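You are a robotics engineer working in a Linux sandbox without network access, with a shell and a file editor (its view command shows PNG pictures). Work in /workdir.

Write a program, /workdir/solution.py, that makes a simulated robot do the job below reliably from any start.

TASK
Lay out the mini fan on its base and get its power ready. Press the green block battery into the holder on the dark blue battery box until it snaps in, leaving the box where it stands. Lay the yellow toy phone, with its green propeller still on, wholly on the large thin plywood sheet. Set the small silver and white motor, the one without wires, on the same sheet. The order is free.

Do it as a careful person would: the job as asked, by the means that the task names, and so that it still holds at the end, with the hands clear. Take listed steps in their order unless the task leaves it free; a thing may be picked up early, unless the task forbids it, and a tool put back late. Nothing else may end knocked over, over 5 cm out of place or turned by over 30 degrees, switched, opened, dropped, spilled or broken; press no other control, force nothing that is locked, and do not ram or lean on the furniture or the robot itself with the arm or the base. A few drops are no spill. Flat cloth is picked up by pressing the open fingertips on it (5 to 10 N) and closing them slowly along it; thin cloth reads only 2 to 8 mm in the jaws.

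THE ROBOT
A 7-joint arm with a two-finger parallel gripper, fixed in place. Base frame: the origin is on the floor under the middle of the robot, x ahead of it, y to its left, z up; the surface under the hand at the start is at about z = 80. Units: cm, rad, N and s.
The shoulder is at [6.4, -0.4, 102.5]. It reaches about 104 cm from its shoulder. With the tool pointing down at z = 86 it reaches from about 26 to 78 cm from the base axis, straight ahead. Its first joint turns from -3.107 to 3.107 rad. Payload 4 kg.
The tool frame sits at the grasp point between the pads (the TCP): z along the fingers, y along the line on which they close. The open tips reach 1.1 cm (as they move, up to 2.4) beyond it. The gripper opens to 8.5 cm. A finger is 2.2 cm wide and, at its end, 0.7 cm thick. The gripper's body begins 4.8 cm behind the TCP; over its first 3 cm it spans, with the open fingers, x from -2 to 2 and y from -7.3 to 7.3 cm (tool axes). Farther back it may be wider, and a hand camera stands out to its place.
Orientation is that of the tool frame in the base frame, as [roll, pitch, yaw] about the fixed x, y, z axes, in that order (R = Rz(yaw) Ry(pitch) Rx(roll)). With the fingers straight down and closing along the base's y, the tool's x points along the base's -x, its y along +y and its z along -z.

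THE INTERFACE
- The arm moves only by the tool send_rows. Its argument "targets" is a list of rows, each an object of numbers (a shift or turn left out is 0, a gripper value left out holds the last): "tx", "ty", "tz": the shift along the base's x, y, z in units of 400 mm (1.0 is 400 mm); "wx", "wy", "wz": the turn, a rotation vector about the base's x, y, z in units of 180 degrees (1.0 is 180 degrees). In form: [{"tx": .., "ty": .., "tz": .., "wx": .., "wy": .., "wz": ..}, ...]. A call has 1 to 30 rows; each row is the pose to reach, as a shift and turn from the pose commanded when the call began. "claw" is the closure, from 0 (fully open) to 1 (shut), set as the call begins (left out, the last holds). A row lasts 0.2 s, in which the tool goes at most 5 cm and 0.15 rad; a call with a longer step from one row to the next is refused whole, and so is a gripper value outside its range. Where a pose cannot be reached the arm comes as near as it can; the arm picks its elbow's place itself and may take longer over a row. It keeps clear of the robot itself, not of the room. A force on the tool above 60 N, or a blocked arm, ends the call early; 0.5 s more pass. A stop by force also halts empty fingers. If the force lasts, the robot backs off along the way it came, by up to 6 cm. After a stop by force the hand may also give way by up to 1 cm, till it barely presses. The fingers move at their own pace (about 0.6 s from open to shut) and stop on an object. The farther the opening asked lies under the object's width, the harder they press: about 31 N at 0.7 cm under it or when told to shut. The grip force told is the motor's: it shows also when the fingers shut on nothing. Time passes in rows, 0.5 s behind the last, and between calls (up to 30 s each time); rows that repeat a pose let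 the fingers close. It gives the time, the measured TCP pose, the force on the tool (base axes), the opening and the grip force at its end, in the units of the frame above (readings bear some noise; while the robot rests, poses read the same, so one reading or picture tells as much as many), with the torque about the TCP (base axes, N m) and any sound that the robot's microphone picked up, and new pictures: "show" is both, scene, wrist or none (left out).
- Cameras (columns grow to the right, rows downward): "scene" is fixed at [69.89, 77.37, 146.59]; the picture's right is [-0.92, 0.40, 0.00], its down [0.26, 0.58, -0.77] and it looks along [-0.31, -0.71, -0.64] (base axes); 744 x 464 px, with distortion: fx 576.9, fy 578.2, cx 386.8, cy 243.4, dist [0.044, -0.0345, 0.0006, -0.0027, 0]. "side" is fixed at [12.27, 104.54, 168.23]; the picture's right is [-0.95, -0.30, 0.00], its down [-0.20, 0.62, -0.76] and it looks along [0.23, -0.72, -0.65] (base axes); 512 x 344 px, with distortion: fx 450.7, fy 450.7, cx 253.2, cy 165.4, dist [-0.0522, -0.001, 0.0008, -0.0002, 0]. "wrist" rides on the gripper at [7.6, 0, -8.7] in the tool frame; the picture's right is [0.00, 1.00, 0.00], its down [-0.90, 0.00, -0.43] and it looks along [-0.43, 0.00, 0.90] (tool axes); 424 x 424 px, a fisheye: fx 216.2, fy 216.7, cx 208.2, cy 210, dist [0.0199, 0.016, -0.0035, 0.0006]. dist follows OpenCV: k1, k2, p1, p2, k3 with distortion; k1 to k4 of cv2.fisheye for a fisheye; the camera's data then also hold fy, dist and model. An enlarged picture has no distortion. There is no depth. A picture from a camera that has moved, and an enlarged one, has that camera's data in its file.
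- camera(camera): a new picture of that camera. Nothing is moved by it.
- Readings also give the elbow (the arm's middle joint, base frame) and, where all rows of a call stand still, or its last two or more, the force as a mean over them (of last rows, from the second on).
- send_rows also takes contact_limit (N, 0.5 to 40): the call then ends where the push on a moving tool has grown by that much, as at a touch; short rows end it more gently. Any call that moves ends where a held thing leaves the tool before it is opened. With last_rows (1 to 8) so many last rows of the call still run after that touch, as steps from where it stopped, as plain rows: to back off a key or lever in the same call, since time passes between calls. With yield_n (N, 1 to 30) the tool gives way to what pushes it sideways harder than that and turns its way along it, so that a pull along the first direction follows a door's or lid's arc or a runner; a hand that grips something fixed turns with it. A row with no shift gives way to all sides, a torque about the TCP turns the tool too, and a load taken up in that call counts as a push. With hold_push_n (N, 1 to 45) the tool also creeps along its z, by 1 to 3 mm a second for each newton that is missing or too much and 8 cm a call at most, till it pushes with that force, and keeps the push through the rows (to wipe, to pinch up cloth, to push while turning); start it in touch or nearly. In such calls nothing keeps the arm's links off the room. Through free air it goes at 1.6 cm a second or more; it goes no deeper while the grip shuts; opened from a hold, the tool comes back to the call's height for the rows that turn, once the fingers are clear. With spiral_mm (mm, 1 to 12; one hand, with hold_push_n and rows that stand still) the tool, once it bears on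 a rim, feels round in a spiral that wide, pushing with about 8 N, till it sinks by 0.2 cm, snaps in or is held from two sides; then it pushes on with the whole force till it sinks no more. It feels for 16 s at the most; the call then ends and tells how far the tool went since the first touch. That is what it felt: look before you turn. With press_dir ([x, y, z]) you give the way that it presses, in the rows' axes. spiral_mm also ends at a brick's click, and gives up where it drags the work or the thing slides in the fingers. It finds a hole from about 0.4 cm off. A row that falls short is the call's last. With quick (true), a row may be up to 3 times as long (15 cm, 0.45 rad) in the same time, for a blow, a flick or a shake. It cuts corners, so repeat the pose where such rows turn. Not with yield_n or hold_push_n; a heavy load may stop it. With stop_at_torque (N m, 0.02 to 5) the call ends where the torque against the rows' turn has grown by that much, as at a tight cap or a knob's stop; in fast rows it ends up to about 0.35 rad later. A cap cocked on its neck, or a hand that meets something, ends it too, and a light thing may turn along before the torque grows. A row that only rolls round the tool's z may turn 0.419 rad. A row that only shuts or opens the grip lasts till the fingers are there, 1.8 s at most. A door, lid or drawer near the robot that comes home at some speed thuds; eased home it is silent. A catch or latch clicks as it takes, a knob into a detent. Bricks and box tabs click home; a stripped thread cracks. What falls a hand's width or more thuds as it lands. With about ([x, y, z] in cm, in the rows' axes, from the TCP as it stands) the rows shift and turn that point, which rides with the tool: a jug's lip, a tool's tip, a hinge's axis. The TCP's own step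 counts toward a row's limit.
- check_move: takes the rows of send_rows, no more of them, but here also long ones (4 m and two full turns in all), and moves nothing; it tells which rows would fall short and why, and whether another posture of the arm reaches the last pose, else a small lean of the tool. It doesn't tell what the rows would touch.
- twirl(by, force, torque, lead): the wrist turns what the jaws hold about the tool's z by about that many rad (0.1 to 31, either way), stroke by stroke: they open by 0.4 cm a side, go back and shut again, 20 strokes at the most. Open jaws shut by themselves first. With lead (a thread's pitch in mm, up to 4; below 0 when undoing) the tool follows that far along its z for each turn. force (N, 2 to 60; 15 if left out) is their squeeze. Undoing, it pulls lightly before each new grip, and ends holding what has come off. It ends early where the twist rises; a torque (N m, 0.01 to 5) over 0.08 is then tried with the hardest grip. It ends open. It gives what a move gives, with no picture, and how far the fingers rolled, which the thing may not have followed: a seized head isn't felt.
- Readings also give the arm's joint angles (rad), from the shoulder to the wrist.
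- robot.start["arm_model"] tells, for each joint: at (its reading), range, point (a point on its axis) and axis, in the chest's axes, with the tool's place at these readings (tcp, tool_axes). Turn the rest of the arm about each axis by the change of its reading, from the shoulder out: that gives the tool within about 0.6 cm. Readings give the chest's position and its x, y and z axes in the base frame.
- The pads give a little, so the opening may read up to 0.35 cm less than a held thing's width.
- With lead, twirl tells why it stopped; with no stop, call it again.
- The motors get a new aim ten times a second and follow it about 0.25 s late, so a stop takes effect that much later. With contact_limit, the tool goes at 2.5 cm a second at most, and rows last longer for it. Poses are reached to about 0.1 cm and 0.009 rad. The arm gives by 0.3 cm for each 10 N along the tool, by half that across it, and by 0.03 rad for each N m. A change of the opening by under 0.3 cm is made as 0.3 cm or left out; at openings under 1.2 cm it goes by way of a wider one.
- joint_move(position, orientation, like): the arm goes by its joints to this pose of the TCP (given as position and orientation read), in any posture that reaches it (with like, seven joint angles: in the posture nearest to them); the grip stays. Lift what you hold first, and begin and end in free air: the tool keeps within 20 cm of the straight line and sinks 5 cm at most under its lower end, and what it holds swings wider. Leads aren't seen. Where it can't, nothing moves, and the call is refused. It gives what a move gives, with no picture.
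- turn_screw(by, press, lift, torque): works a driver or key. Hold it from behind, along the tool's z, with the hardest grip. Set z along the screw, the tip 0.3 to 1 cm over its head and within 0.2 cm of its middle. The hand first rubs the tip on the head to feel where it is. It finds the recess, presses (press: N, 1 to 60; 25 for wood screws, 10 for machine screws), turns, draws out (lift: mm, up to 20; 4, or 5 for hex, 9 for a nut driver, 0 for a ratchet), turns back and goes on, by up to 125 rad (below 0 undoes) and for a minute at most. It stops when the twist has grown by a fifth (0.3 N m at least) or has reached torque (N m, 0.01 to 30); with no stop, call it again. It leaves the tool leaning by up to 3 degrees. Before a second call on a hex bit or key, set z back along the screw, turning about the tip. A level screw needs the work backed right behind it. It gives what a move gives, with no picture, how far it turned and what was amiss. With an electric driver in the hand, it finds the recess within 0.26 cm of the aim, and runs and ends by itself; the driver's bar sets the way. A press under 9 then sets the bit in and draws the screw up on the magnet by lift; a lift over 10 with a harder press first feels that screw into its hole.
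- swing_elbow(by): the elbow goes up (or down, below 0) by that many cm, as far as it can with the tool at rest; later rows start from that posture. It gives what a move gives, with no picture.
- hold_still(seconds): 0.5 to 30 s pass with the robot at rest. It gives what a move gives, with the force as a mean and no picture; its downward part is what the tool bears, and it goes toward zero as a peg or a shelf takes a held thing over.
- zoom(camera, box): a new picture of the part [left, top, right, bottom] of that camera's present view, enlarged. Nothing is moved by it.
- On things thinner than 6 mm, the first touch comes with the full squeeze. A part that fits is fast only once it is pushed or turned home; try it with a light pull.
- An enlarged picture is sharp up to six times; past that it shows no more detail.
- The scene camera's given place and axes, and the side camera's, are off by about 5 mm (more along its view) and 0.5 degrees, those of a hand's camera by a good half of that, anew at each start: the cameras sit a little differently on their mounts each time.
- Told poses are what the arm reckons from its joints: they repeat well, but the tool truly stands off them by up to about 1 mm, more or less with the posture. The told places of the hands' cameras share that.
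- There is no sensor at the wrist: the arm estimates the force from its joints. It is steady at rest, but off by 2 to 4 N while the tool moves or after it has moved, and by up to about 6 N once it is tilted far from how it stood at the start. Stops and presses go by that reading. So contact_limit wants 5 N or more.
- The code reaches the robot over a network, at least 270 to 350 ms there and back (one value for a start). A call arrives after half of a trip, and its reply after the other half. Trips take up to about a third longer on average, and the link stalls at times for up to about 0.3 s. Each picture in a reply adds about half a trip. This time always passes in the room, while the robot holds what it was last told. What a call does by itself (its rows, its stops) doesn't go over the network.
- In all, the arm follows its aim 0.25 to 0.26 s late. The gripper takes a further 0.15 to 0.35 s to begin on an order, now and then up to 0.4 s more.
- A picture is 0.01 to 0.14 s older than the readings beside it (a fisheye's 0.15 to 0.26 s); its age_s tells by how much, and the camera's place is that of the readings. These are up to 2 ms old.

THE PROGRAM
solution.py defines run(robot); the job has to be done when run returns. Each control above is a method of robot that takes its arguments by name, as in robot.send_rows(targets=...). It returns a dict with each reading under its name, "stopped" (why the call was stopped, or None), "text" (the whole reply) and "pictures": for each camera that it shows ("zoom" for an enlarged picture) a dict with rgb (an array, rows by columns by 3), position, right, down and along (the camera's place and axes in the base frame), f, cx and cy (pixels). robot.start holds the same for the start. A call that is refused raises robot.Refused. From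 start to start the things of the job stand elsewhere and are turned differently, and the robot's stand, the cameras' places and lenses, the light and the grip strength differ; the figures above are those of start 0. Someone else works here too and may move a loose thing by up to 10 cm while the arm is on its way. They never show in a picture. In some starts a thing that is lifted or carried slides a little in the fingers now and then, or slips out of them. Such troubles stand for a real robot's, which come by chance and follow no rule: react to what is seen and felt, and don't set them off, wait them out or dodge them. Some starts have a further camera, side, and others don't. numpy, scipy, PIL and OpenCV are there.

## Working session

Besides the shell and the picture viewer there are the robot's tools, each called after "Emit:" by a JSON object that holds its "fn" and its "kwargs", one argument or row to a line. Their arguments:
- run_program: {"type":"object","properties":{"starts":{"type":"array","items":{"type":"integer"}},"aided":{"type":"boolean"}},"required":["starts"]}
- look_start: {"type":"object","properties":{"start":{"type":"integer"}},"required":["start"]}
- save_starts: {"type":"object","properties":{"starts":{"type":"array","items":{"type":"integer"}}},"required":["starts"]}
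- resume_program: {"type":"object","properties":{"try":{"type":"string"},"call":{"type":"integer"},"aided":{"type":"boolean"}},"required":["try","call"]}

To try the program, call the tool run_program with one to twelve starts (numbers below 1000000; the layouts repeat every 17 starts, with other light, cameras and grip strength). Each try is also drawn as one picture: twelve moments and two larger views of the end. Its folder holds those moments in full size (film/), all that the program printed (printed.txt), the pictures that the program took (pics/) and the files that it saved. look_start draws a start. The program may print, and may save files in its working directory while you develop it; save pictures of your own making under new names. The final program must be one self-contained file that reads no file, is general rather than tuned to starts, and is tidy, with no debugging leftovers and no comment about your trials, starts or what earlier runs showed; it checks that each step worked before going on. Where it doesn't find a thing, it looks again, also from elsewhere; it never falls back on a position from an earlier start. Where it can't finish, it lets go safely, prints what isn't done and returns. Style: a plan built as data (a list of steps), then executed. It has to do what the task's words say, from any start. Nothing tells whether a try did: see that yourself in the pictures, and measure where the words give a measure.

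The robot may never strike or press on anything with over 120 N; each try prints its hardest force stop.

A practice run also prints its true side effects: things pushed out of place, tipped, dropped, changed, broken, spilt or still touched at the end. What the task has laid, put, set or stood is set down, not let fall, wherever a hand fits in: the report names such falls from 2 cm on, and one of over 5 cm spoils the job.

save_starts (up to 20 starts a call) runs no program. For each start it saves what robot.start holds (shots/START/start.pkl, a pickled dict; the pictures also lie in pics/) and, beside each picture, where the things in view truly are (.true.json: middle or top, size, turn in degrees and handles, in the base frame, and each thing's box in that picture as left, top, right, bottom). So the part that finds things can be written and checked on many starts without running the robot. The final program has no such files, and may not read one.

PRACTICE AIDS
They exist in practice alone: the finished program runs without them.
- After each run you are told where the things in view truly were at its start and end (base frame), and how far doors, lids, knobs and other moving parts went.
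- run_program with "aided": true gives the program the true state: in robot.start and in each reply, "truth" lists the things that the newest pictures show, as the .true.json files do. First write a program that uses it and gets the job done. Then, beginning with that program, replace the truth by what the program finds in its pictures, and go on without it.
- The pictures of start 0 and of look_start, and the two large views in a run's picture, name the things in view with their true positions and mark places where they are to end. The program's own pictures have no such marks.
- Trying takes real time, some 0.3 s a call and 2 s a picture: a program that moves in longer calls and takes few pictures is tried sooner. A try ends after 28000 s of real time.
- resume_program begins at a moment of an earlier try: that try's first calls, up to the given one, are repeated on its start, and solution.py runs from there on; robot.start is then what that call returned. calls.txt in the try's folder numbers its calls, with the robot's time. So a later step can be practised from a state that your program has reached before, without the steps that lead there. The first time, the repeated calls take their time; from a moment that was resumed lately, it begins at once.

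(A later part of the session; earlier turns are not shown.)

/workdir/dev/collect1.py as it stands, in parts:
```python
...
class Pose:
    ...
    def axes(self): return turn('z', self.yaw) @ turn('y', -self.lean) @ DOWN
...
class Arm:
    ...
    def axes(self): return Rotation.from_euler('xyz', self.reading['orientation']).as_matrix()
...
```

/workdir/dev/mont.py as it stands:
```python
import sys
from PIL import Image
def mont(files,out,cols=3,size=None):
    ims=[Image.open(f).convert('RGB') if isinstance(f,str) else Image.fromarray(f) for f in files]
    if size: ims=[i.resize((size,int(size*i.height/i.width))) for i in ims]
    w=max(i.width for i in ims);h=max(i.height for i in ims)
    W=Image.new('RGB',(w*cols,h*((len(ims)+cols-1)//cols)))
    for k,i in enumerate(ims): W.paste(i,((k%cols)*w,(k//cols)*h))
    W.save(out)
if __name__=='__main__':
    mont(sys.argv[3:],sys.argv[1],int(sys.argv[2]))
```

Emit:
{"fn": "run_program", "kwargs": {
  "starts": [2,5,6,8,10,12,14,15],
  "aided": true
}}

```text
start 2: the program ran to its end; ended at 52 s after 32 calls; force stops 0; side effects: none; picture: runs/007_start2/film.png
truly, at the start (base frame, cm): battery box middle [64.4, 1.7, 81.3], turned -8.0 degrees; toy phone bottle middle [56.8, 29.7, 81.0], turned 87.0 degrees; plywood sheet middle [42.7, 45.6, 80.3], turned 97.0 degrees; spare motor middle [42.0, 20.8, 80.8], turned -90.0 degrees; wood offcut middle [53.0, -14.0, 80.5], turned -75.0 degrees; rechargeable block battery middle [44.0, 8.0, 82.4], turned -90.0 degrees; wood offcut middle [51.5, -23.0, 80.5], turned -35.0 degrees; sawn pine block middle [60.0, -8.5, 81.0], turned 5.0 degrees; white motor lead middle [56.4, 4.7, 80.9]; blue motor lead middle [58.3, 4.4, 80.9]; battery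 box switch middle [64.2, 0.5, 83.0], slid to -0.0 (shut 0.0, open 0.8); black push-in terminal middle [63.1, -1.2, 80.9], turned to 0.0 degrees (shut 0.0, open 90.0); wired motor middle [57.5, 7.7, 80.8], turned 90.0 degrees; red push-in terminal middle [64.9, -1.5, 80.9], turned to 0.0 degrees (shut 0.0, open 90.0); wood offcut middle [62.5, -22.0, 80.4], turned 5.0 degrees; sanding block middle [56.0, -33.0, 81.5], turned -10.0 degrees
truly, at the end (base frame, cm): battery box middle [64.4, 1.7, 81.3], turned -8.0 degrees; toy phone bottle middle [56.8, 29.7, 81.0], turned 87.0 degrees; plywood sheet middle [42.7, 45.6, 80.3], turned 97.0 degrees; spare motor middle [42.0, 20.8, 80.8], turned -90.0 degrees; battery box switch middle [64.2, 0.5, 83.0], slid to -0.0 (shut 0.0, open 0.8); red push-in terminal middle [64.9, -1.5, 80.9], turned to 0.0 degrees (shut 0.0, open 90.0); black push-in terminal middle [63.1, -1.2, 80.9], turned to 0.0 degrees (shut 0.0, open 90.0); blue motor lead middle [58.3, 4.4, 80.9]; blue motor lead end middle [59.2, 1.3, 80.1], turned 174.0 degrees; white motor lead middle [56.4, 4.7, 80.9]; wired motor middle [57.5, 7.7, 80.8], turned 90.0 degrees; sawn pine block middle [60.0, -8.5, 81.0], turned 5.0 degrees; rechargeable block battery middle [72.3, -9.5, 80.8], turned -78.0 degrees; ringed propeller middle [56.9, 21.6, 81.6], turned -90.0 degrees; rechargeable block battery middle [71.9, -14.8, 80.8], turned -98.0 degrees; rechargeable block battery middle [44.0, 8.0, 82.4], turned -90.0 degrees
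truly, parts that move: battery box switch slides from 0 (shut) to 8 (open) mm: -0 at the start, -0 to -0 on the way, -0 at the end; black push-in terminal turns from 0 (shut) to 90 (open) degrees: 0 at the start, 0 to 0 on the way, 0 at the end; red push-in terminal turns from 0 (shut) to 90 (open) degrees: 0 at the start, 0 to 0 on the way, 0 at the end; glue gun trigger slides from 0 (shut) to 12 (open) mm: -0 at the start, -0 to -0 on the way, -0 at the end; pinwheel pin turns from 0 (shut) to 360 (open) degrees: 0 at the start, 0 to 0 on the way, 0 at the end; white spare motor shaft turns from 0 (shut) to 360 (open) degrees: -0 at the start, -0 to -0 on the way, -0 at the end; wired motor shaft turns from 0 (shut) to 360 (open) degrees: 0 at the start, 0 to 0 on the way, 0 at the end
jm 2.2 None

start 5: the program ran to its end; ended at 67 s after 32 calls; force stops 0; side effects: none; picture: runs/007_start5/film.png
truly, at the start (base frame, cm): battery box middle [69.8, 6.8, 81.3], turned 89.0 degrees; toy phone bottle middle [51.8, 34.7, 81.0], turned 87.0 degrees; plywood sheet middle [26.2, 52.3, 80.3], turned -23.0 degrees; spare motor middle [37.0, 25.8, 80.8], turned -90.0 degrees; sawn pine block middle [55.0, -3.5, 81.0], turned 5.0 degrees; rechargeable block battery middle [39.0, 13.0, 82.4], turned -90.0 degrees; wood offcut middle [48.0, -9.0, 80.5], turned -75.0 degrees; wired motor middle [52.5, 12.7, 80.8], turned 90.0 degrees; wood offcut middle [46.5, -18.0, 80.5], turned -35.0 degrees; wood offcut middle [57.5, -17.0, 80.4], turned 5.0 degrees; rechargeable block battery middle [67.3, -4.5, 80.8], turned -78.0 degrees; aa battery middle [83.7, 8.3, 113.6], turned 0.0 degrees; rechargeable block battery middle [66.9, -9.8, 80.8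], turned -98.0 degrees; aa battery middle [83.7, 10.8, 113.6], turned 0.0 degrees; aa battery middle [83.7, 13.3, 113.6], turned 0.0 degrees; ringed propeller middle [51.9, 26.6, 81.6], turned -90.0 degrees
truly, at the end (base frame, cm): battery box middle [69.8, 6.8, 81.3], turned 89.0 degrees; toy phone bottle middle [51.8, 34.7, 81.0], turned 87.0 degrees; plywood sheet middle [26.2, 52.3, 80.3], turned -23.0 degrees; spare motor middle [37.0, 25.8, 80.8], turned -90.0 degrees; battery box switch middle [71.1, 6.8, 83.0], slid to -0.0 (shut 0.0, open 0.8); red push-in terminal middle [72.9, 7.6, 80.9], turned to -0.0 degrees (shut 0.0, open 90.0); black push-in terminal middle [72.9, 5.8, 80.9], turned to -0.0 degrees (shut 0.0, open 90.0); rechargeable block battery middle [67.3, -4.5, 80.8], turned -78.0 degrees; steel parts dish middle [82.5, 15.0, 82.1], turned -90.0 degrees; large push-on pulley middle [85.9, 10.9, 105.5], turned -90.0 degrees; blue motor lead middle [53.3, 9.4, 80.9]; push-on toy wheel middle [82.2, 19.6, 105.5], turned -90.0 degrees; bottom right parts cabinet drawer middle [86.5, 10.9, 107.0], slid to 0.0 (shut 0.0, open 12.5); wired motor middle [52.5, 12.7, 80.8], turned 90.0 degrees; rechargeable block battery middle [66.9, -9.8, 80.8], turned -98.0 degrees; white motor lead middle [51.4, 9.7, 80.9]
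truly, parts that move: pinwheel pin turns from 0 (shut) to 360 (open) degrees: 0 at the start, 0 to 0 on the way, 0 at the end; battery box switch slides from 0 (shut) to 8 (open) mm: -0 at the start, -0 to -0 on the way, -0 at the end; white spare motor shaft turns from 0 (shut) to 360 (open) degrees: -0 at the start, -0 to -0 on the way, -0 at the end; wired motor shaft turns from 0 (shut) to 360 (open) degrees: 0 at the start, 0 to 0 on the way, 0 at the end; black push-in terminal turns from 0 (shut) to 90 (open) degrees: -0 at the start, -0 to -0 on the way, -0 at the end; red push-in terminal turns from 0 (shut) to 90 (open) degrees: -0 at the start, -0 to -0 on the way, -0 at the end; bottom right parts cabinet drawer slides from 0 (shut) to 125 (open) mm: 0 at the start, 0 to 0 on the way, 0 at the end
jm 15.9 None

start 6: the program ran to its end; ended at 69 s after 32 calls; force stops 0; side effects: none; picture: runs/007_start6/film.png
truly, at the start (base frame, cm): battery box middle [51.0, 3.4, 81.3], turned -3.0 degrees; toy phone bottle middle [56.8, 34.7, 81.0], turned 87.0 degrees; plywood sheet middle [32.4, 68.9, 80.3], turned -57.0 degrees; spare motor middle [42.0, 25.8, 80.8], turned -90.0 degrees; battery box switch middle [51.0, 2.1, 83.0], slid to -0.0 (shut 0.0, open 0.8); rechargeable block battery middle [44.0, 13.0, 82.4], turned -90.0 degrees; wired motor middle [57.5, 12.7, 80.8], turned 90.0 degrees; sawn pine block middle [60.0, -3.5, 81.0], turned 5.0 degrees; wood offcut middle [53.0, -9.0, 80.5], turned -75.0 degrees; ringed propeller middle [56.9, 26.6, 81.6], turned -90.0 degrees; stalked bottle cap middle [57.1, 28.6, 81.0], turned 89.0 degrees; wood offcut middle [51.5, -18.0, 80.5], turned -35.0 degrees; rechargeable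 block battery middle [72.3, -4.5, 80.8], turned -78.0 degrees; wood offcut middle [62.5, -17.0, 80.4], turned 5.0 degrees; rechargeable block battery middle [71.9, -9.8, 80.8], turned -98.0 degrees; push-on toy wheel middle [87.2, 19.6, 105.5], turned -90.0 degrees
truly, at the end (base frame, cm): battery box middle [51.0, 3.4, 81.3], turned -3.0 degrees; toy phone bottle middle [56.8, 34.7, 81.0], turned 87.0 degrees; plywood sheet middle [32.4, 68.9, 80.3], turned -57.0 degrees; spare motor middle [42.0, 25.8, 80.8], turned -90.0 degrees; battery box switch middle [51.0, 2.1, 83.0], slid to -0.0 (shut 0.0, open 0.8); red push-in terminal middle [51.8, 0.3, 80.9], turned to 0.0 degrees (shut 0.0, open 90.0); black push-in terminal middle [50.0, 0.4, 80.9], turned to 0.0 degrees (shut 0.0, open 90.0); white motor lead end middle [55.2, 7.1, 80.1], turned 26.0 degrees; white motor lead middle [56.4, 9.7, 80.9]; blue motor lead middle [58.3, 9.4, 80.9]; rechargeable block battery middle [44.0, 13.0, 82.4], turned -90.0 degrees; blue motor lead end middle [59.2, 6.3, 80.1], turned 174.0 degrees; wired motor middle [57.5, 12.7, 80.8], turned 90.0 degrees; sawn pine block middle [60.0, -3.5, 81.0], turned 5.0 degrees; wood offcut middle [53.0, -9.0, 80.5], turned -75.0 degrees; ringed propeller middle [56.9, 26.6, 81.6], turned -90.0 degrees
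truly, parts that move: battery box switch slides from 0 (shut) to 8 (open) mm: -0 at the start, -0 to -0 on the way, -0 at the end; pinwheel pin turns from 0 (shut) to 360 (open) degrees: 0 at the start, 0 to 0 on the way, 0 at the end; white spare motor shaft turns from 0 (shut) to 360 (open) degrees: -0 at the start, -0 to -0 on the way, -0 at the end; wired motor shaft turns from 0 (shut) to 360 (open) degrees: 0 at the start, 0 to 0 on the way, 0 at the end; black push-in terminal turns from 0 (shut) to 90 (open) degrees: 0 at the start, 0 to 0 on the way, 0 at the end; red push-in terminal turns from 0 (shut) to 90 (open) degrees: 0 at the start, 0 to 0 on the way, 0 at the end
jm 16.1 None

start 8: the program ran to its end; ended at 69 s after 32 calls; force stops 0; side effects: none; picture: runs/007_start8/film.png
truly, at the start (base frame, cm): battery box middle [55.2, 2.8, 81.3], turned -74.0 degrees; toy phone bottle middle [61.8, 24.7, 81.0], turned 87.0 degrees; plywood sheet middle [35.7, 38.1, 80.3], turned -78.0 degrees; spare motor middle [47.0, 15.8, 80.8], turned -90.0 degrees; battery box switch middle [53.9, 2.4, 83.0], slid to -0.0 (shut 0.0, open 0.8); rechargeable block battery middle [49.0, 3.0, 82.4], turned -90.0 degrees; black push-in terminal middle [51.9, 2.8, 80.9], turned to -0.0 degrees (shut 0.0, open 90.0); red push-in terminal middle [52.4, 1.1, 80.9], turned to 0.0 degrees (shut 0.0, open 90.0); wired motor middle [62.5, 2.7, 80.8], turned 90.0 degrees; ringed propeller middle [61.9, 16.6, 81.6], turned -90.0 degrees; blue motor lead middle [63.3, -0.6, 80.9]; stalked bottle cap middle [62.1, 18.6, 81.0], turned 89.0 degrees; sawn pine block middle [65.0, -13.5, 81.0], turned 5.0 degrees; notched wooden stick middle [69.8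, 24.9, 80.9], turned -90.0 degrees; wood offcut middle [58.0, -19.0, 80.5], turned -75.0 degrees; rechargeable block battery middle [77.3, -14.5, 80.8], turned -78.0 degrees
truly, at the end (base frame, cm): battery box middle [55.2, 2.8, 81.3], turned -74.0 degrees; toy phone bottle middle [61.8, 24.7, 81.0], turned 87.0 degrees; plywood sheet middle [35.7, 38.1, 80.3], turned -78.0 degrees; spare motor middle [47.0, 15.8, 80.8], turned -90.0 degrees; battery box switch middle [53.9, 2.4, 83.0], slid to -0.0 (shut 0.0, open 0.8); rechargeable block battery middle [49.0, 3.0, 82.4], turned -90.0 degrees; black push-in terminal middle [51.9, 2.8, 80.9], turned to -0.0 degrees (shut 0.0, open 90.0); red push-in terminal middle [52.4, 1.1, 80.9], turned to 0.0 degrees (shut 0.0, open 90.0); wired motor shaft middle [62.5, 4.5, 80.7], turned to 0.0 degrees (shut 0.0, open 360.0); wired motor middle [62.5, 2.7, 80.8], turned 90.0 degrees; white motor lead middle [61.4, -0.3, 80.9]; blue motor lead middle [63.3, -0.6, 80.9]; white motor lead end middle [60.2, -2.9, 80.1], turned 26.0 degrees; ringed propeller middle [61.9, 16.6, 81.6], turned -90.0 degrees; stalked bottle cap middle [62.1, 18.6, 81.0], turned 89.0 degrees; sawn pine block middle [65.0, -13.5, 81.0], turned 5.0 degrees
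truly, parts that move: battery box switch slides from 0 (shut) to 8 (open) mm: -0 at the start, -0 to -0 on the way, -0 at the end; black push-in terminal turns from 0 (shut) to 90 (open) degrees: -0 at the start, -0 to -0 on the way, -0 at the end; red push-in terminal turns from 0 (shut) to 90 (open) degrees: 0 at the start, 0 to 0 on the way, 0 at the end; pinwheel pin turns from 0 (shut) to 360 (open) degrees: 0 at the start, 0 to 0 on the way, 0 at the end; white spare motor shaft turns from 0 (shut) to 360 (open) degrees: -0 at the start, -0 to -0 on the way, -0 at the end; wired motor shaft turns from 0 (shut) to 360 (open) degrees: 0 at the start, 0 to 0 on the way, 0 at the end
jm 16.0 None

start 10: the program ran to its end; ended at 63 s after 30 calls; force stops 0; side effects: none; picture: runs/007_start10/film.png
truly, at the start (base frame, cm): battery box middle [84.7, -8.0, 81.3], turned -176.0 degrees; toy phone bottle middle [61.8, 24.7, 81.0], turned 87.0 degrees; plywood sheet middle [45.5, 50.5, 80.3], turned 27.0 degrees; spare motor middle [47.0, 15.8, 80.8], turned -90.0 degrees
truly, at the end (base frame, cm): battery box middle [84.7, -8.0, 81.3], turned -176.0 degrees; toy phone bottle middle [61.8, 24.7, 81.0], turned 87.0 degrees; plywood sheet middle [45.5, 50.5, 80.3], turned 27.0 degrees; spare motor middle [47.0, 15.8, 80.8], turned -90.0 degrees; battery box switch middle [84.6, -6.7, 83.0], slid to -0.0 (shut 0.0, open 0.8); red push-in terminal middle [83.6, -4.9, 80.9], turned to 0.0 degrees (shut 0.0, open 90.0); black push-in terminal middle [85.4, -4.8, 80.9], turned to 0.0 degrees (shut 0.0, open 90.0); rechargeable block battery middle [77.3, -14.5, 80.8], turned -78.0 degrees; rechargeable block battery middle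 [76.9, -19.8, 80.8], turned -98.0 degrees; medium push-on pulley middle [92.1, -1.1, 105.5], turned -90.0 degrees; battery charger middle [86.6, -22.0, 81.4], turned -90.0 degrees; sawn pine block middle [65.0, -13.5, 81.0], turned 5.0 degrees; steel parts dish middle [92.5, 5.0, 82.1], turned -90.0 degrees; bottom right parts cabinet drawer middle [96.5, 1.0, 107.0], slid to 0.0 (shut 0.0, open 12.5); push-on toy wheel middle [92.1, 9.7, 105.5], turned -90.0 degrees; aa battery middle [93.7, -1.7, 113.6], turned 0.0 degrees
truly, parts that move: middle second parts cabinet drawer slides from 0 (shut) to 125 (open) mm: 0 at the start, 0 to 0 on the way, 0 at the end; glue gun trigger slides from 0 (shut) to 12 (open) mm: -0 at the start, -0 to -0 on the way, -0 at the end; pinwheel pin turns from 0 (shut) to 360 (open) degrees: 0 at the start, 0 to 0 on the way, 0 at the end; battery box switch slides from 0 (shut) to 8 (open) mm: -0 at the start, -0 to -0 on the way, -0 at the end; white spare motor shaft turns from 0 (shut) to 360 (open) degrees: -0 at the start, -0 to -0 on the way, -0 at the end; wired motor shaft turns from 0 (shut) to 360 (open) degrees: 0 at the start, 0 to 0 on the way, 0 at the end; bottom right parts cabinet drawer slides from 0 (shut) to 125 (open) mm: 0 at the start, 0 to 0 on the way, 0 at the end; red push-in terminal turns from 0 (shut) to 90 (open) degrees: 0 at the start, 0 to 0 on the way, 0 at the end
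jm 14.4 None

start 12: the program ran to its end; ended at 64 s after 32 calls; force stops 0; side effects: none; picture: runs/007_start12/film.png
truly, at the start (base frame, cm): battery box middle [65.5, -0.2, 81.3], turned -163.0 degrees; toy phone bottle middle [56.8, 29.7, 81.0], turned 87.0 degrees; plywood sheet middle [41.3, 35.5, 80.3], turned -38.0 degrees; spare motor middle [42.0, 20.8, 80.8], turned -90.0 degrees; ringed propeller middle [56.9, 21.6, 81.6], turned -90.0 degrees; stalked bottle cap middle [57.1, 23.6, 81.0], turned 89.0 degrees; rechargeable block battery middle [44.0, 8.0, 82.4], turned -90.0 degrees; notched wooden stick middle [64.8, 29.9, 80.9], turned -90.0 degrees; wired motor middle [57.5, 7.7, 80.8], turned 90.0 degrees; push-on toy wheel middle [87.2, 18.6, 105.5], turned -90.0 degrees; ringed propeller middle [87.7, 27.3, 105.4], turned -90.0 degrees; bottle top middle [87.2, 25.3, 113.5], turned -90.0 degrees; push-on toy wheel middle [87.2, 14.6, 105.5], turned -90.0 degrees; bottle top middle [87.2, 29.3, 113.5], turned -90.0 degrees; small push-on pulley middle [86.9, 8.1, 105.5], turned -90.0 degrees; sawn pine block middle [60.0, -8.5, 81.0], turned 5.0 degrees
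truly, at the end (base frame, cm): battery box middle [65.5, -0.2, 81.3], turned -163.0 degrees; toy phone bottle middle [56.8, 29.7, 81.0], turned 87.0 degrees; plywood sheet middle [41.3, 35.5, 80.3], turned -38.0 degrees; spare motor middle [42.0, 20.8, 80.8], turned -90.0 degrees; battery box switch middle [65.1, 1.0, 83.0], slid to -0.0 (shut 0.0, open 0.8); black push-in terminal middle [65.4, 3.0, 80.9], turned to -0.0 degrees (shut 0.0, open 90.0); red push-in terminal middle [63.7, 2.5, 80.9], turned to 0.0 degrees (shut 0.0, open 90.0); blue motor lead end middle [59.2, 1.3, 80.1], turned 174.0 degrees; blue motor lead middle [58.3, 4.4, 80.9]; white motor lead middle [56.4, 4.7, 80.9]; wired motor middle [57.5, 7.7, 80.8], turned 90.0 degrees; sawn pine block middle [60.0, -8.5, 81.0], turned 5.0 degrees; rechargeable block battery middle [72.3, -9.5, 80.8], turned -78.0 degrees; rechargeable block battery middle [71.9, -14.8, 80.8], turned -98.0 degrees; wood offcut middle [53.0, -14.0, 80.5], turned -75.0 degrees; medium push-on pulley middle [87.2, 3.9, 105.5], turned -90.0 degrees
truly, parts that move: black push-in terminal turns from 0 (shut) to 90 (open) degrees: -0 at the start, -0 to -0 on the way, -0 at the end; red push-in terminal turns from 0 (shut) to 90 (open) degrees: 0 at the start, 0 to 0 on the way, 0 at the end; pinwheel pin turns from 0 (shut) to 360 (open) degrees: 0 at the start, 0 to 0 on the way, 0 at the end; white spare motor shaft turns from 0 (shut) to 360 (open) degrees: -0 at the start, -0 to -0 on the way, -0 at the end; wired motor shaft turns from 0 (shut) to 360 (open) degrees: 0 at the start, 0 to 0 on the way, 0 at the end; battery box switch slides from 0 (shut) to 8 (open) mm: -0 at the start, -0 to -0 on the way, -0 at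 the end
jm 15.7 None

start 14: the program ran to its end; ended at 53 s after 32 calls; force stops 0; side effects: none; picture: runs/007_start14/film.png
truly, at the start (base frame, cm): battery box middle [66.1, 0.1, 81.3], turned -177.0 degrees; toy phone bottle middle [56.8, 24.7, 81.0], turned 87.0 degrees; plywood sheet middle [32.2, 30.2, 80.3], turned -33.0 degrees; spare motor middle [42.0, 15.8, 80.8], turned -90.0 degrees; rechargeable block battery middle [44.0, 3.0, 82.4], turned -90.0 degrees; wood offcut middle [53.0, -19.0, 80.5], turned -75.0 degrees; sawn pine block middle [60.0, -13.5, 81.0], turned 5.0 degrees; blue motor lead middle [58.3, -0.6, 80.9]; wood offcut middle [51.5, -28.0, 80.5], turned -35.0 degrees; wired motor middle [57.5, 2.7, 80.8], turned 90.0 degrees; battery box switch middle [66.1, 1.4, 83.0], slid to -0.0 (shut 0.0, open 0.8); wood offcut middle [62.5, -27.0, 80.4], turned 5.0 degrees; red push-in terminal middle [65.1, 3.2, 80.9], turned to -0.0 degrees (shut 0.0, open 90.0); black push-in terminal middle [66.9, 3.3, 80.9], turned to 0.0 degrees (shut 0.0, open 90.0); rechargeable block battery middle [72.3, -14.5, 80.8], turned -78.0 degrees; sanding block middle [56.0, -38.0, 81.5], turned -10.0 degrees
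truly, at the end (base frame, cm): battery box middle [66.1, 0.1, 81.3], turned -177.0 degrees; toy phone bottle middle [56.8, 24.7, 81.0], turned 87.0 degrees; plywood sheet middle [32.2, 30.2, 80.3], turned -33.0 degrees; spare motor middle [42.0, 15.8, 80.8], turned -90.0 degrees; battery box switch middle [66.1, 1.4, 83.0], slid to -0.0 (shut 0.0, open 0.8); black push-in terminal middle [66.9, 3.3, 80.9], turned to 0.0 degrees (shut 0.0, open 90.0); red push-in terminal middle [65.1, 3.2, 80.9], turned to -0.0 degrees (shut 0.0, open 90.0); blue motor lead middle [58.3, -0.6, 80.9]; wired motor middle [57.5, 2.7, 80.8], turned 90.0 degrees; blue motor lead end middle [59.2, -3.7, 80.1], turned 174.0 degrees; white motor lead middle [56.4, -0.3, 80.9]; sawn pine block middle [60.0, -13.5, 81.0], turned 5.0 degrees; rechargeable block battery middle [72.3, -14.5, 80.8], turned -78.0 degrees; ringed propeller middle [56.9, 16.6, 81.6], turned -90.0 degrees; stalked bottle cap middle [57.1, 18.6, 81.0], turned 89.0 degrees; steel parts dish middle [87.5, 5.0, 82.1], turned -90.0 degrees
truly, parts that move: battery box switch slides from 0 (shut) to 8 (open) mm: -0 at the start, -0 to -0 on the way, -0 at the end; red push-in terminal turns from 0 (shut) to 90 (open) degrees: -0 at the start, -0 to -0 on the way, -0 at the end; black push-in terminal turns from 0 (shut) to 90 (open) degrees: 0 at the start, 0 to 0 on the way, 0 at the end; pinwheel pin turns from 0 (shut) to 360 (open) degrees: 0 at the start, 0 to 0 on the way, 0 at the end; white spare motor shaft turns from 0 (shut) to 360 (open) degrees: -0 at the start, -0 to -0 on the way, -0 at the end; wired motor shaft turns from 0 (shut) to 360 (open) degrees: 0 at the start, 0 to 0 on the way, 0 at the end
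jm 2.0 None

start 15: the program ran to its end; ended at 68 s after 32 calls; force stops 0; side effects: none; picture: runs/007_start15/film.png
truly, at the start (base frame, cm): battery box middle [70.9, 0.5, 81.3], turned 105.0 degrees; toy phone bottle middle [61.8, 29.7, 81.0], turned 87.0 degrees; plywood sheet middle [35.0, 21.1, 80.3], turned -86.0 degrees; spare motor middle [47.0, 20.8, 80.8], turned -90.0 degrees; rechargeable block battery middle [49.0, 8.0, 82.4], turned -90.0 degrees; ringed propeller middle [61.9, 21.6, 81.6], turned -90.0 degrees; stalked bottle cap middle [62.1, 23.6, 81.0], turned 89.0 degrees; wired motor middle [62.5, 7.7, 80.8], turned 90.0 degrees; white motor lead middle [61.4, 4.7, 80.9]; blue motor lead middle [63.3, 4.4, 80.9]; notched wooden stick middle [69.8, 29.9, 80.9], turned -90.0 degrees
truly, at the end (base frame, cm): battery box middle [70.9, 0.5, 81.3], turned 105.0 degrees; toy phone bottle middle [61.8, 29.7, 81.0], turned 87.0 degrees; plywood sheet middle [35.0, 21.1, 80.3], turned -86.0 degrees; spare motor middle [47.0, 20.8, 80.8], turned -90.0 degrees; battery box switch middle [72.2, 0.8, 83.0], slid to -0.0 (shut 0.0, open 0.8); red push-in terminal middle [73.7, 2.2, 80.9], turned to 0.0 degrees (shut 0.0, open 90.0); black push-in terminal middle [74.2, 0.4, 80.9], turned to 0.0 degrees (shut 0.0, open 90.0); blue motor lead middle [63.3, 4.4, 80.9]; blue motor lead end middle [64.2, 1.3, 80.1], turned 174.0 degrees; white motor lead middle [61.4, 4.7, 80.9]; wired motor middle [62.5, 7.7, 80.8], turned 90.0 degrees; sawn pine block middle [65.0, -8.5, 81.0], turned 5.0 degrees; rechargeable block battery middle [77.3, -9.5, 80.8], turned -78.0 degrees; rechargeable block battery middle [76.9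, -14.8, 80.8], turned -98.0 degrees; wood offcut middle [58.0, -14.0, 80.5], turned -75.0 degrees; ringed propeller middle [61.9, 21.6, 81.6], turned -90.0 degrees
truly, parts that move: battery box switch slides from 0 (shut) to 8 (open) mm: -0 at the start, -0 to -0 on the way, -0 at the end; black push-in terminal turns from 0 (shut) to 90 (open) degrees: 0 at the start, 0 to 0 on the way, 0 at the end; white spare motor shaft turns from 0 (shut) to 360 (open) degrees: -0 at the start, -0 to -0 on the way, -0 at the end; red push-in terminal turns from 0 (shut) to 90 (open) degrees: 0 at the start, 0 to 0 on the way, 0 at the end; pinwheel pin turns from 0 (shut) to 360 (open) degrees: 0 at the start, 0 to 0 on the way, 0 at the end; wired motor shaft turns from 0 (shut) to 360 (open) degrees: 0 at the start, 0 to 0 on the way, 0 at the end
jm 15.7 None
```

```bash
cd /workdir && cat > dev/data.py <<'E'
import pickle,glob,re,sys
sys.path.insert(0,'/workdir/dev')
from mont import mont
def load():
    D={}
    for f in sorted(glob.glob('/workdir/runs/00[67]_start*/out.pkl')):
        D[int(re.search(r'start(\d+)',f).group(1))]=pickle.load(open(f,'rb'))
    return dict(sorted(D.items()))
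E
python3 - <<'E'
import sys; sys.path.insert(0,'dev')
from data import *
D=load()
ims=[]
for s,(out,T) in D.items():
    for tag in ('sheet','phone','motor','battery','wired','box'):
        ims.append([o for o in out if o['tag']==tag][0]['pic']['rgb'])
mont(ims[:30],'pics/a.png',6,270);mont(ims[30:],'pics/b.png',6,270)
E
```

```text
(no output)
```

View /workdir/pics/a.png

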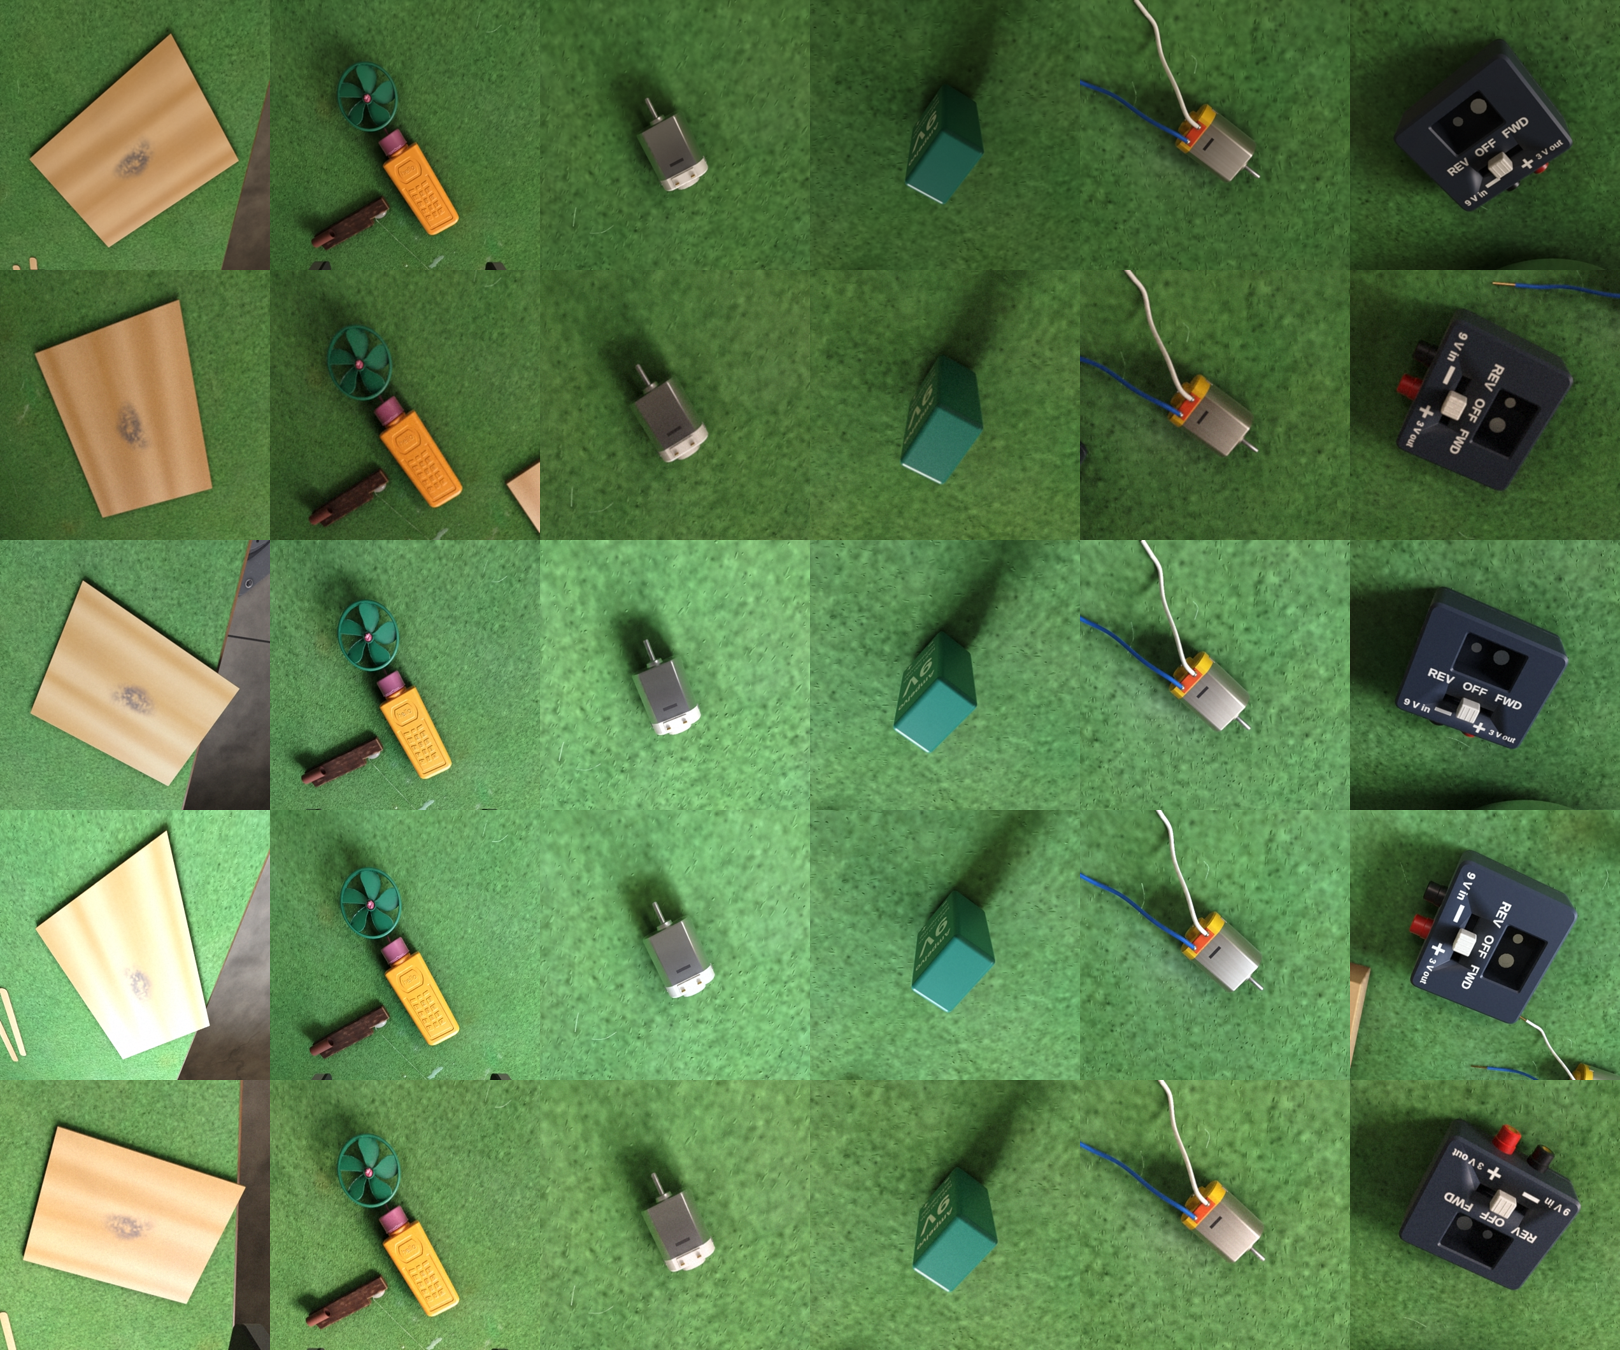

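View /workdir/pics/b.png

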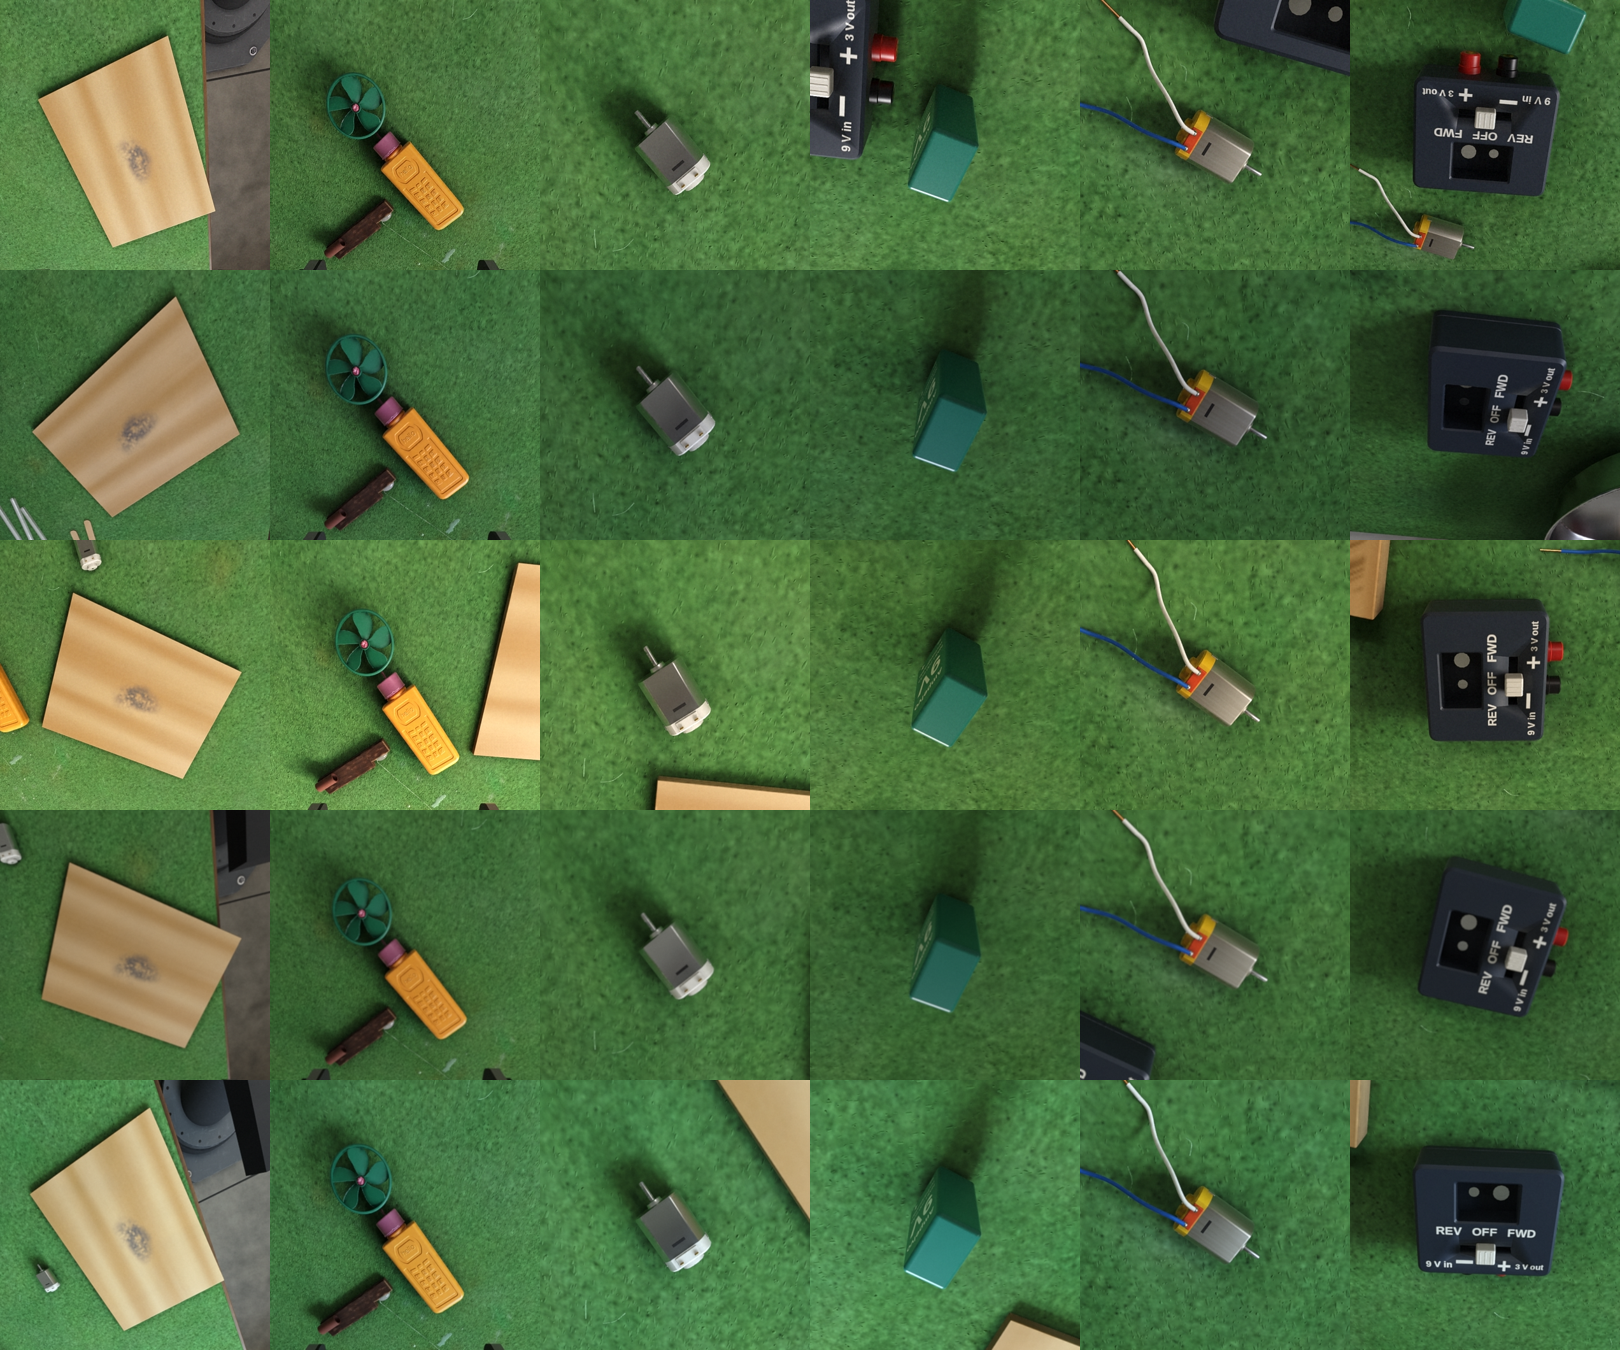

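```bash
cd /workdir && cat > dev/vis0.py <<'E'
import math
import cv2
import numpy as np
from scipy.optimize import least_squares
from scipy.spatial.transform import Rotation

class View:
    def __init__(self, picture, mount=None):
        self.picture = picture
        self.rgb = picture["rgb"]
        self.axes = np.array([picture["right"], picture["down"], picture["along"]], float)
        self.eye = np.array(picture["position"], float)
        if mount is not None:
            self.eye = self.eye + mount[:3] @ self.axes
            self.axes = Rotation.from_rotvec(mount[3:]).as_matrix() @ self.axes
        self.focal = np.array([picture["f"], picture.get("fy", picture["f"])])
        self.middle = np.array([picture["cx"], picture["cy"]])
    def project(self, points):
        local = (points - self.eye) @ self.axes.T
        side, depth = local[..., :2], local[..., 2:]
        if self.picture.get("model") == "fisheye":
            radius = np.linalg.norm(side, axis=-1, keepdims=True) + 1e-9
            angle = np.arctan2(radius, depth)
            bent = angle * np.polyval([*self.picture["dist"][::-1], 1.0], angle ** 2)
            return self.middle + self.focal * side / radius * bent
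        return self.middle + self.focal * side / np.maximum(depth, 1e-3)
    def rays(self, pixels):
        flat = (pixels - self.middle) / self.focal
        rays = np.concatenate([flat, np.ones_like(flat[..., :1])], -1) @ self.axes
        return rays / np.linalg.norm(rays, axis=-1, keepdims=True)
    def on_level(self, pixels, height):
        rays = self.rays(pixels)
        return self.eye + rays * (height - self.eye[2]) / rays[..., 2:]
    def sample(self, image, points):
        px = self.project(points).astype(np.float32)
        return cv2.remap(image, px[..., 0], px[..., 1], cv2.INTER_LINEAR)

def grid(centre, half, cell):
    t = np.arange(-round(half/cell), round(half/cell)+1)*cell
    x, y = np.meshgrid(t, t)
    return centre + np.stack([x, y, 0*x], -1)
E
cat > dev/t2.py <<'E'
import sys; sys.path.insert(0,'/workdir/dev')
from data import *
from vis0 import *
np.set_printoptions(precision=3,suppress=True,linewidth=150)
def tracks(pics,C,mount=None):
    views=[View(p,mount) for p in pics]; cell=0.05
    G=grid(C,6,cell)
    ims=[]
    for v in views:
        g=v.sample(cv2.GaussianBlur(v.rgb[...,1].astype(np.float32),(0,0),0.7),G)
        ims.append((cv2.GaussianBlur(g,(0,0),1.0)-cv2.GaussianBlur(g,(0,0),6))/(cv2.GaussianBlur(g,(0,0),6)+5))
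    out=[]; h=16; S=26; n=len(G)
    for i in range(h+S,n-h-S,14):
        for j in range(h+S,n-h-S,14):
            tp=ims[0][i-h:i+h+1,j-h:j+h+1]
            for k in range(1,len(views)):
                sc=cv2.matchTemplate(ims[k][i-h-S:i+h+S+1,j-h-S:j+h+S+1],tp,cv2.TM_CCOEFF_NORMED)
                a,b=np.unravel_index(sc.argmax(),sc.shape)
                if sc[a,b]<0.55 or not(0<a<2*S and 0<b<2*S): continue
                da=0.5*(sc[a-1,b]-sc[a+1,b])/(sc[a-1,b]-2*sc[a,b]+sc[a+1,b]); db=0.5*(sc[a,b-1]-sc[a,b+1])/(sc[a,b-1]-2*sc[a,b]+sc[a,b+1])
                P=G[i,j]+cell*np.array([b+db-S,a+da-S,0])
                out.append((k,views[0].project(G[i,j]),views[k].project(P),sc[a,b]))
    return out
def solve(pics,tr,nuis=0.0,prior=10,use=None):
    K=np.array([t[0] for t in tr]);A=np.array([t[1] for t in tr]);B=np.array([t[2] for t in tr]); n=len(pics)
    use=use or range(1,n)
    def res(x):
        vs=[View(p,x[:6]) for p in pics]
        if nuis:
            for k,v in enumerate(vs): v.eye=v.eye+x[7+3*k:10+3*k]
        r=[((vs[0].on_level(A[K==k],80+x[6])-vs[k].on_level(B[K==k],80+x[6]))[:,:2]).ravel()/0.03 for k in use]
        return np.concatenate(r+[x[:3]/0.3,x[3:6]/0.006,[x[6]/prior],x[7:]/(nuis or 1)])
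    s=least_squares(res,np.zeros(7+(3*n if nuis else 0)),loss='soft_l1',x_scale='jac')
    return s.x,np.median(np.abs(s.fun))*0.03
if __name__=='__main__':
    D=load(); M={}
    for s,(out,T) in D.items():
        pics=[o['pic'] for o in out if o['tag']=='cal']
        tr=tracks(pics,np.array([42.,-3,80]))
        x,e=solve(pics,tr); print(s,np.bincount([t[0] for t in tr]),x,round(e,4))
        x,e=solve(pics,tr,0.03); print('   nuis',x[:7],round(e,4),np.abs(x[7:]).max().round(3))
        x2,e=solve(pics,tr,0.03,0.001); print('   fix ',x2[:7],round(e,4),np.abs(x2[7:]).max().round(3))
        M[s]=x[:7]
    pickle.dump(M,open('dev/mounts.pkl','wb'))
E
python3 dev/t2.py
```

```text
1 [  0 144 144 144 144 144] [ 0.247  0.07  -0.017 -0.003  0.007  0.009 -0.042] 0.0073
   nuis [ 0.077 -0.027 -0.025  0.001  0.001  0.003 -0.006] 0.0015 0.045
   fix  [ 0.077 -0.025 -0.028  0.001  0.001  0.004 -0.   ] 0.0015 0.046
2 [  0 144 144 144 144 144] [ 0.299 -0.228  0.914  0.001  0.002  0.003 -0.049] 0.0073
   nuis [ 0.187 -0.282  0.883  0.004 -0.002 -0.    -0.015] 0.0033 0.034
   fix  [ 0.187 -0.278  0.875  0.004 -0.002 -0.    -0.   ] 0.0033 0.034
5 [  0 144 144 144 144 143] [ 0.296 -0.291  0.098  0.001 -0.004 -0.001  0.018] 0.0104
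   nuis [ 0.314 -0.211  0.048 -0.002 -0.004 -0.    -0.02 ] 0.0025 0.027
   fix  [ 0.315 -0.206  0.036 -0.001 -0.004 -0.    -0.   ] 0.0025 0.026
6 [  0 144 144 144 144 144] [-0.186  0.101  0.165 -0.005 -0.    -0.001 -0.056] 0.0087
   nuis [-0.14   0.038  0.161 -0.002  0.001 -0.001 -0.024] 0.0034 0.02
   fix  [-0.14   0.045  0.15  -0.002  0.001 -0.001 -0.   ] 0.0034 0.022
7 [  0 144 144 144 144 144] [-0.088 -0.305  0.512  0.005 -0.002  0.01   0.142] 0.0077
   nuis [-0.195 -0.203  0.466  0.001 -0.005  0.006  0.109] 0.0019 0.03
   fix  [-0.198 -0.235  0.521  0.001 -0.005  0.005  0.   ] 0.002 0.043
8 [  0 144 144 144 144 144] [ 0.216 -0.082 -0.416  0.002  0.004  0.004  0.104] 0.0065
   nuis [ 0.182 -0.061 -0.414  0.002  0.004  0.     0.09 ] 0.0033 0.039
   fix  [ 0.179 -0.084 -0.372  0.002  0.004 -0.     0.   ] 0.0033 0.041
10 [  0 144 144 144 144 144] [ 0.031 -0.159  0.382  0.01   0.002  0.005  0.194] 0.016
   nuis [-0.07   0.071  0.305  0.002 -0.001  0.     0.092] 0.002 0.047
   fix  [-0.071  0.038  0.354  0.002 -0.001  0.     0.   ] 0.0021 0.055
12 [  0 144 144 144 144 144] [ 0.05  -0.283 -0.421  0.005  0.002  0.003  0.003] 0.008
   nuis [ 0.038 -0.224 -0.401  0.003  0.002  0.001 -0.012] 0.0026 0.031
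   fix  [ 0.039 -0.222 -0.407  0.003  0.002  0.001 -0.   ] 0.0026 0.032
14 [  0 144 144 144 144 144] [-0.014 -0.166 -0.217  0.009 -0.004  0.001  0.048] 0.0103
   nuis [ 0.001  0.022 -0.243  0.001 -0.003  0.    -0.04 ] 0.0015 0.033
   fix  [ 0.002  0.033 -0.263  0.002 -0.003  0.    -0.   ] 0.0015 0.035
15 [  0 144 144 144 144 144] [ 0.18  -0.423  0.104  0.013  0.003 -0.002  0.098] 0.0106
   nuis [ 0.147 -0.203  0.059  0.004  0.002 -0.003  0.018] 0.0022 0.044
   fix  [ 0.146 -0.209  0.067  0.004  0.002 -0.003  0.   ] 0.0022 0.04
```

```bash
cd /workdir && cat > dev/t3.py <<'E'
import sys; sys.path.insert(0,'/workdir/dev')
from data import *
from vis0 import *
np.set_printoptions(precision=2,suppress=True,linewidth=200)
D=load(); M=pickle.load(open('dev/mounts.pkl','rb'))
def col(o,s,P,r=3):
    v=View(o['pic'],M[s][:6]); u=np.round(v.project(np.array(P,float))).astype(int)
    return np.median(v.rgb[u[1]-r:u[1]+r+1,u[0]-r:u[0]+r+1].reshape(-1,3),0).astype(int)
for s,(out,T) in D.items():
    g=lambda t,k=0:[o for o in out if o['tag']==t][k]
    c=lambda n:np.array(T[n]['centre'])
    b=c('rechargeable block battery'); m=c('spare motor'); p=c('toy phone bottle'); w=c('wired motor'); sh=c('plywood sheet'); bx=c('battery box')
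    a=np.radians(T['battery box']['yaw']); ex=np.array([np.cos(a),np.sin(a),0]); ey=np.array([-ex[1],ex[0],0])
    print(s,'mat',np.median(g('cal')['pic']['rgb'].reshape(-1,3),0).astype(int),'btop',col(g('battery'),s,b+[0,0,2.4]),'bside',col(g('battery'),s,b+[0,-1.3,-1]),'can',col(g('motor'),s,m+[0,-.3,.8]),'cap',col(g('motor'),s,m+[0,0.85,.8],2),'ph',col(g('phone'),s,p+[0,-2,1.1]),'pink',col(g('phone'),s,p+[0.2,-4.6,1]),'wcap',col(g('wired'),s,w+[0.8,-0.95,.4],2),'sh',col(g('sheet'),s,sh+[4,4,.3]),'box',col(g('box'),s,bx+2.4*ex+1.5*ey+[0,0,1.3]))
mont([o['pic']['rgb'] for s in (1,5,10,15) for o in D[s][0] if o['tag']=='survey'],'pics/a.png',3)
E
python3 dev/t3.py
```

```text
1 mat [59 94 44] btop [35 87 72] bside [11 34 18] can [80 74 65] cap [211 199 185] ph [217 131  43] pink [148  75  98] wcap [123  88  14] sh [190 144  95] box [31 33 37]
2 mat [ 74 110  53] btop [ 52 112  94] bside [15 42 25] can [71 63 56] cap [213 198 184] ph [215 127  42] pink [145  71  93] wcap [139  97  14] sh [187 144 101] box [34 34 38]
5 mat [ 94 146  87] btop [ 63 150 139] bside [17 50 28] can [92 91 92] cap [255 255 255] ph [241 179  78] pink [176 100 139] wcap [149 121  29] sh [226 202 164] box [45 51 67]
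6 mat [105 161  98] btop [ 64 154 143] bside [22 62 37] can [112 111 110] cap [253 255 255] ph [249 189  75] pink [195 114 155] wcap [160 132  30] sh [255 255 244] box [54 62 79]
7 mat [100 144  80] btop [ 69 150 132] bside [21 58 34] can [103  95  90] cap [255 251 245] ph [253 189  78] pink [201 111 141] wcap [166 126  29] sh [255 230 185] box [45 49 59]
8 mat [ 77 122  63] btop [ 60 126 111] bside [14 45 28] can [90 88 82] cap [216 212 205] ph [208 138  48] pink [146  81 106] wcap [132 100  21] sh [225 194 146] box [35 39 47]
10 mat [ 62 105  56] btop [40 96 89] bside [10 38 24] can [69 68 68] cap [181 181 184] ph [200 125  43] pink [134  71 104] wcap [94 72 14] sh [172 143 106] box [28 33 43]
12 mat [ 76 119  57] btop [ 53 115  95] bside [15 44 24] can [91 84 74] cap [246 234 216] ph [255 177  62] pink [183  98 123] wcap [143 107  24] sh [224 184 128] box [39 43 47]
14 mat [ 58 100  50] btop [40 96 84] bside [12 41 25] can [95 96 91] cap [184 183 175] ph [198 129  46] pink [133  74  98] wcap [110  85  20] sh [172 144 104] box [32 37 44]
15 mat [ 71 127  70] btop [ 50 135 125] bside [15 51 33] can [74 79 75] cap [219 233 236] ph [205 146  56] pink [137  82 115] wcap [119 101  20] sh [213 193 147] box [35 45 57]
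```

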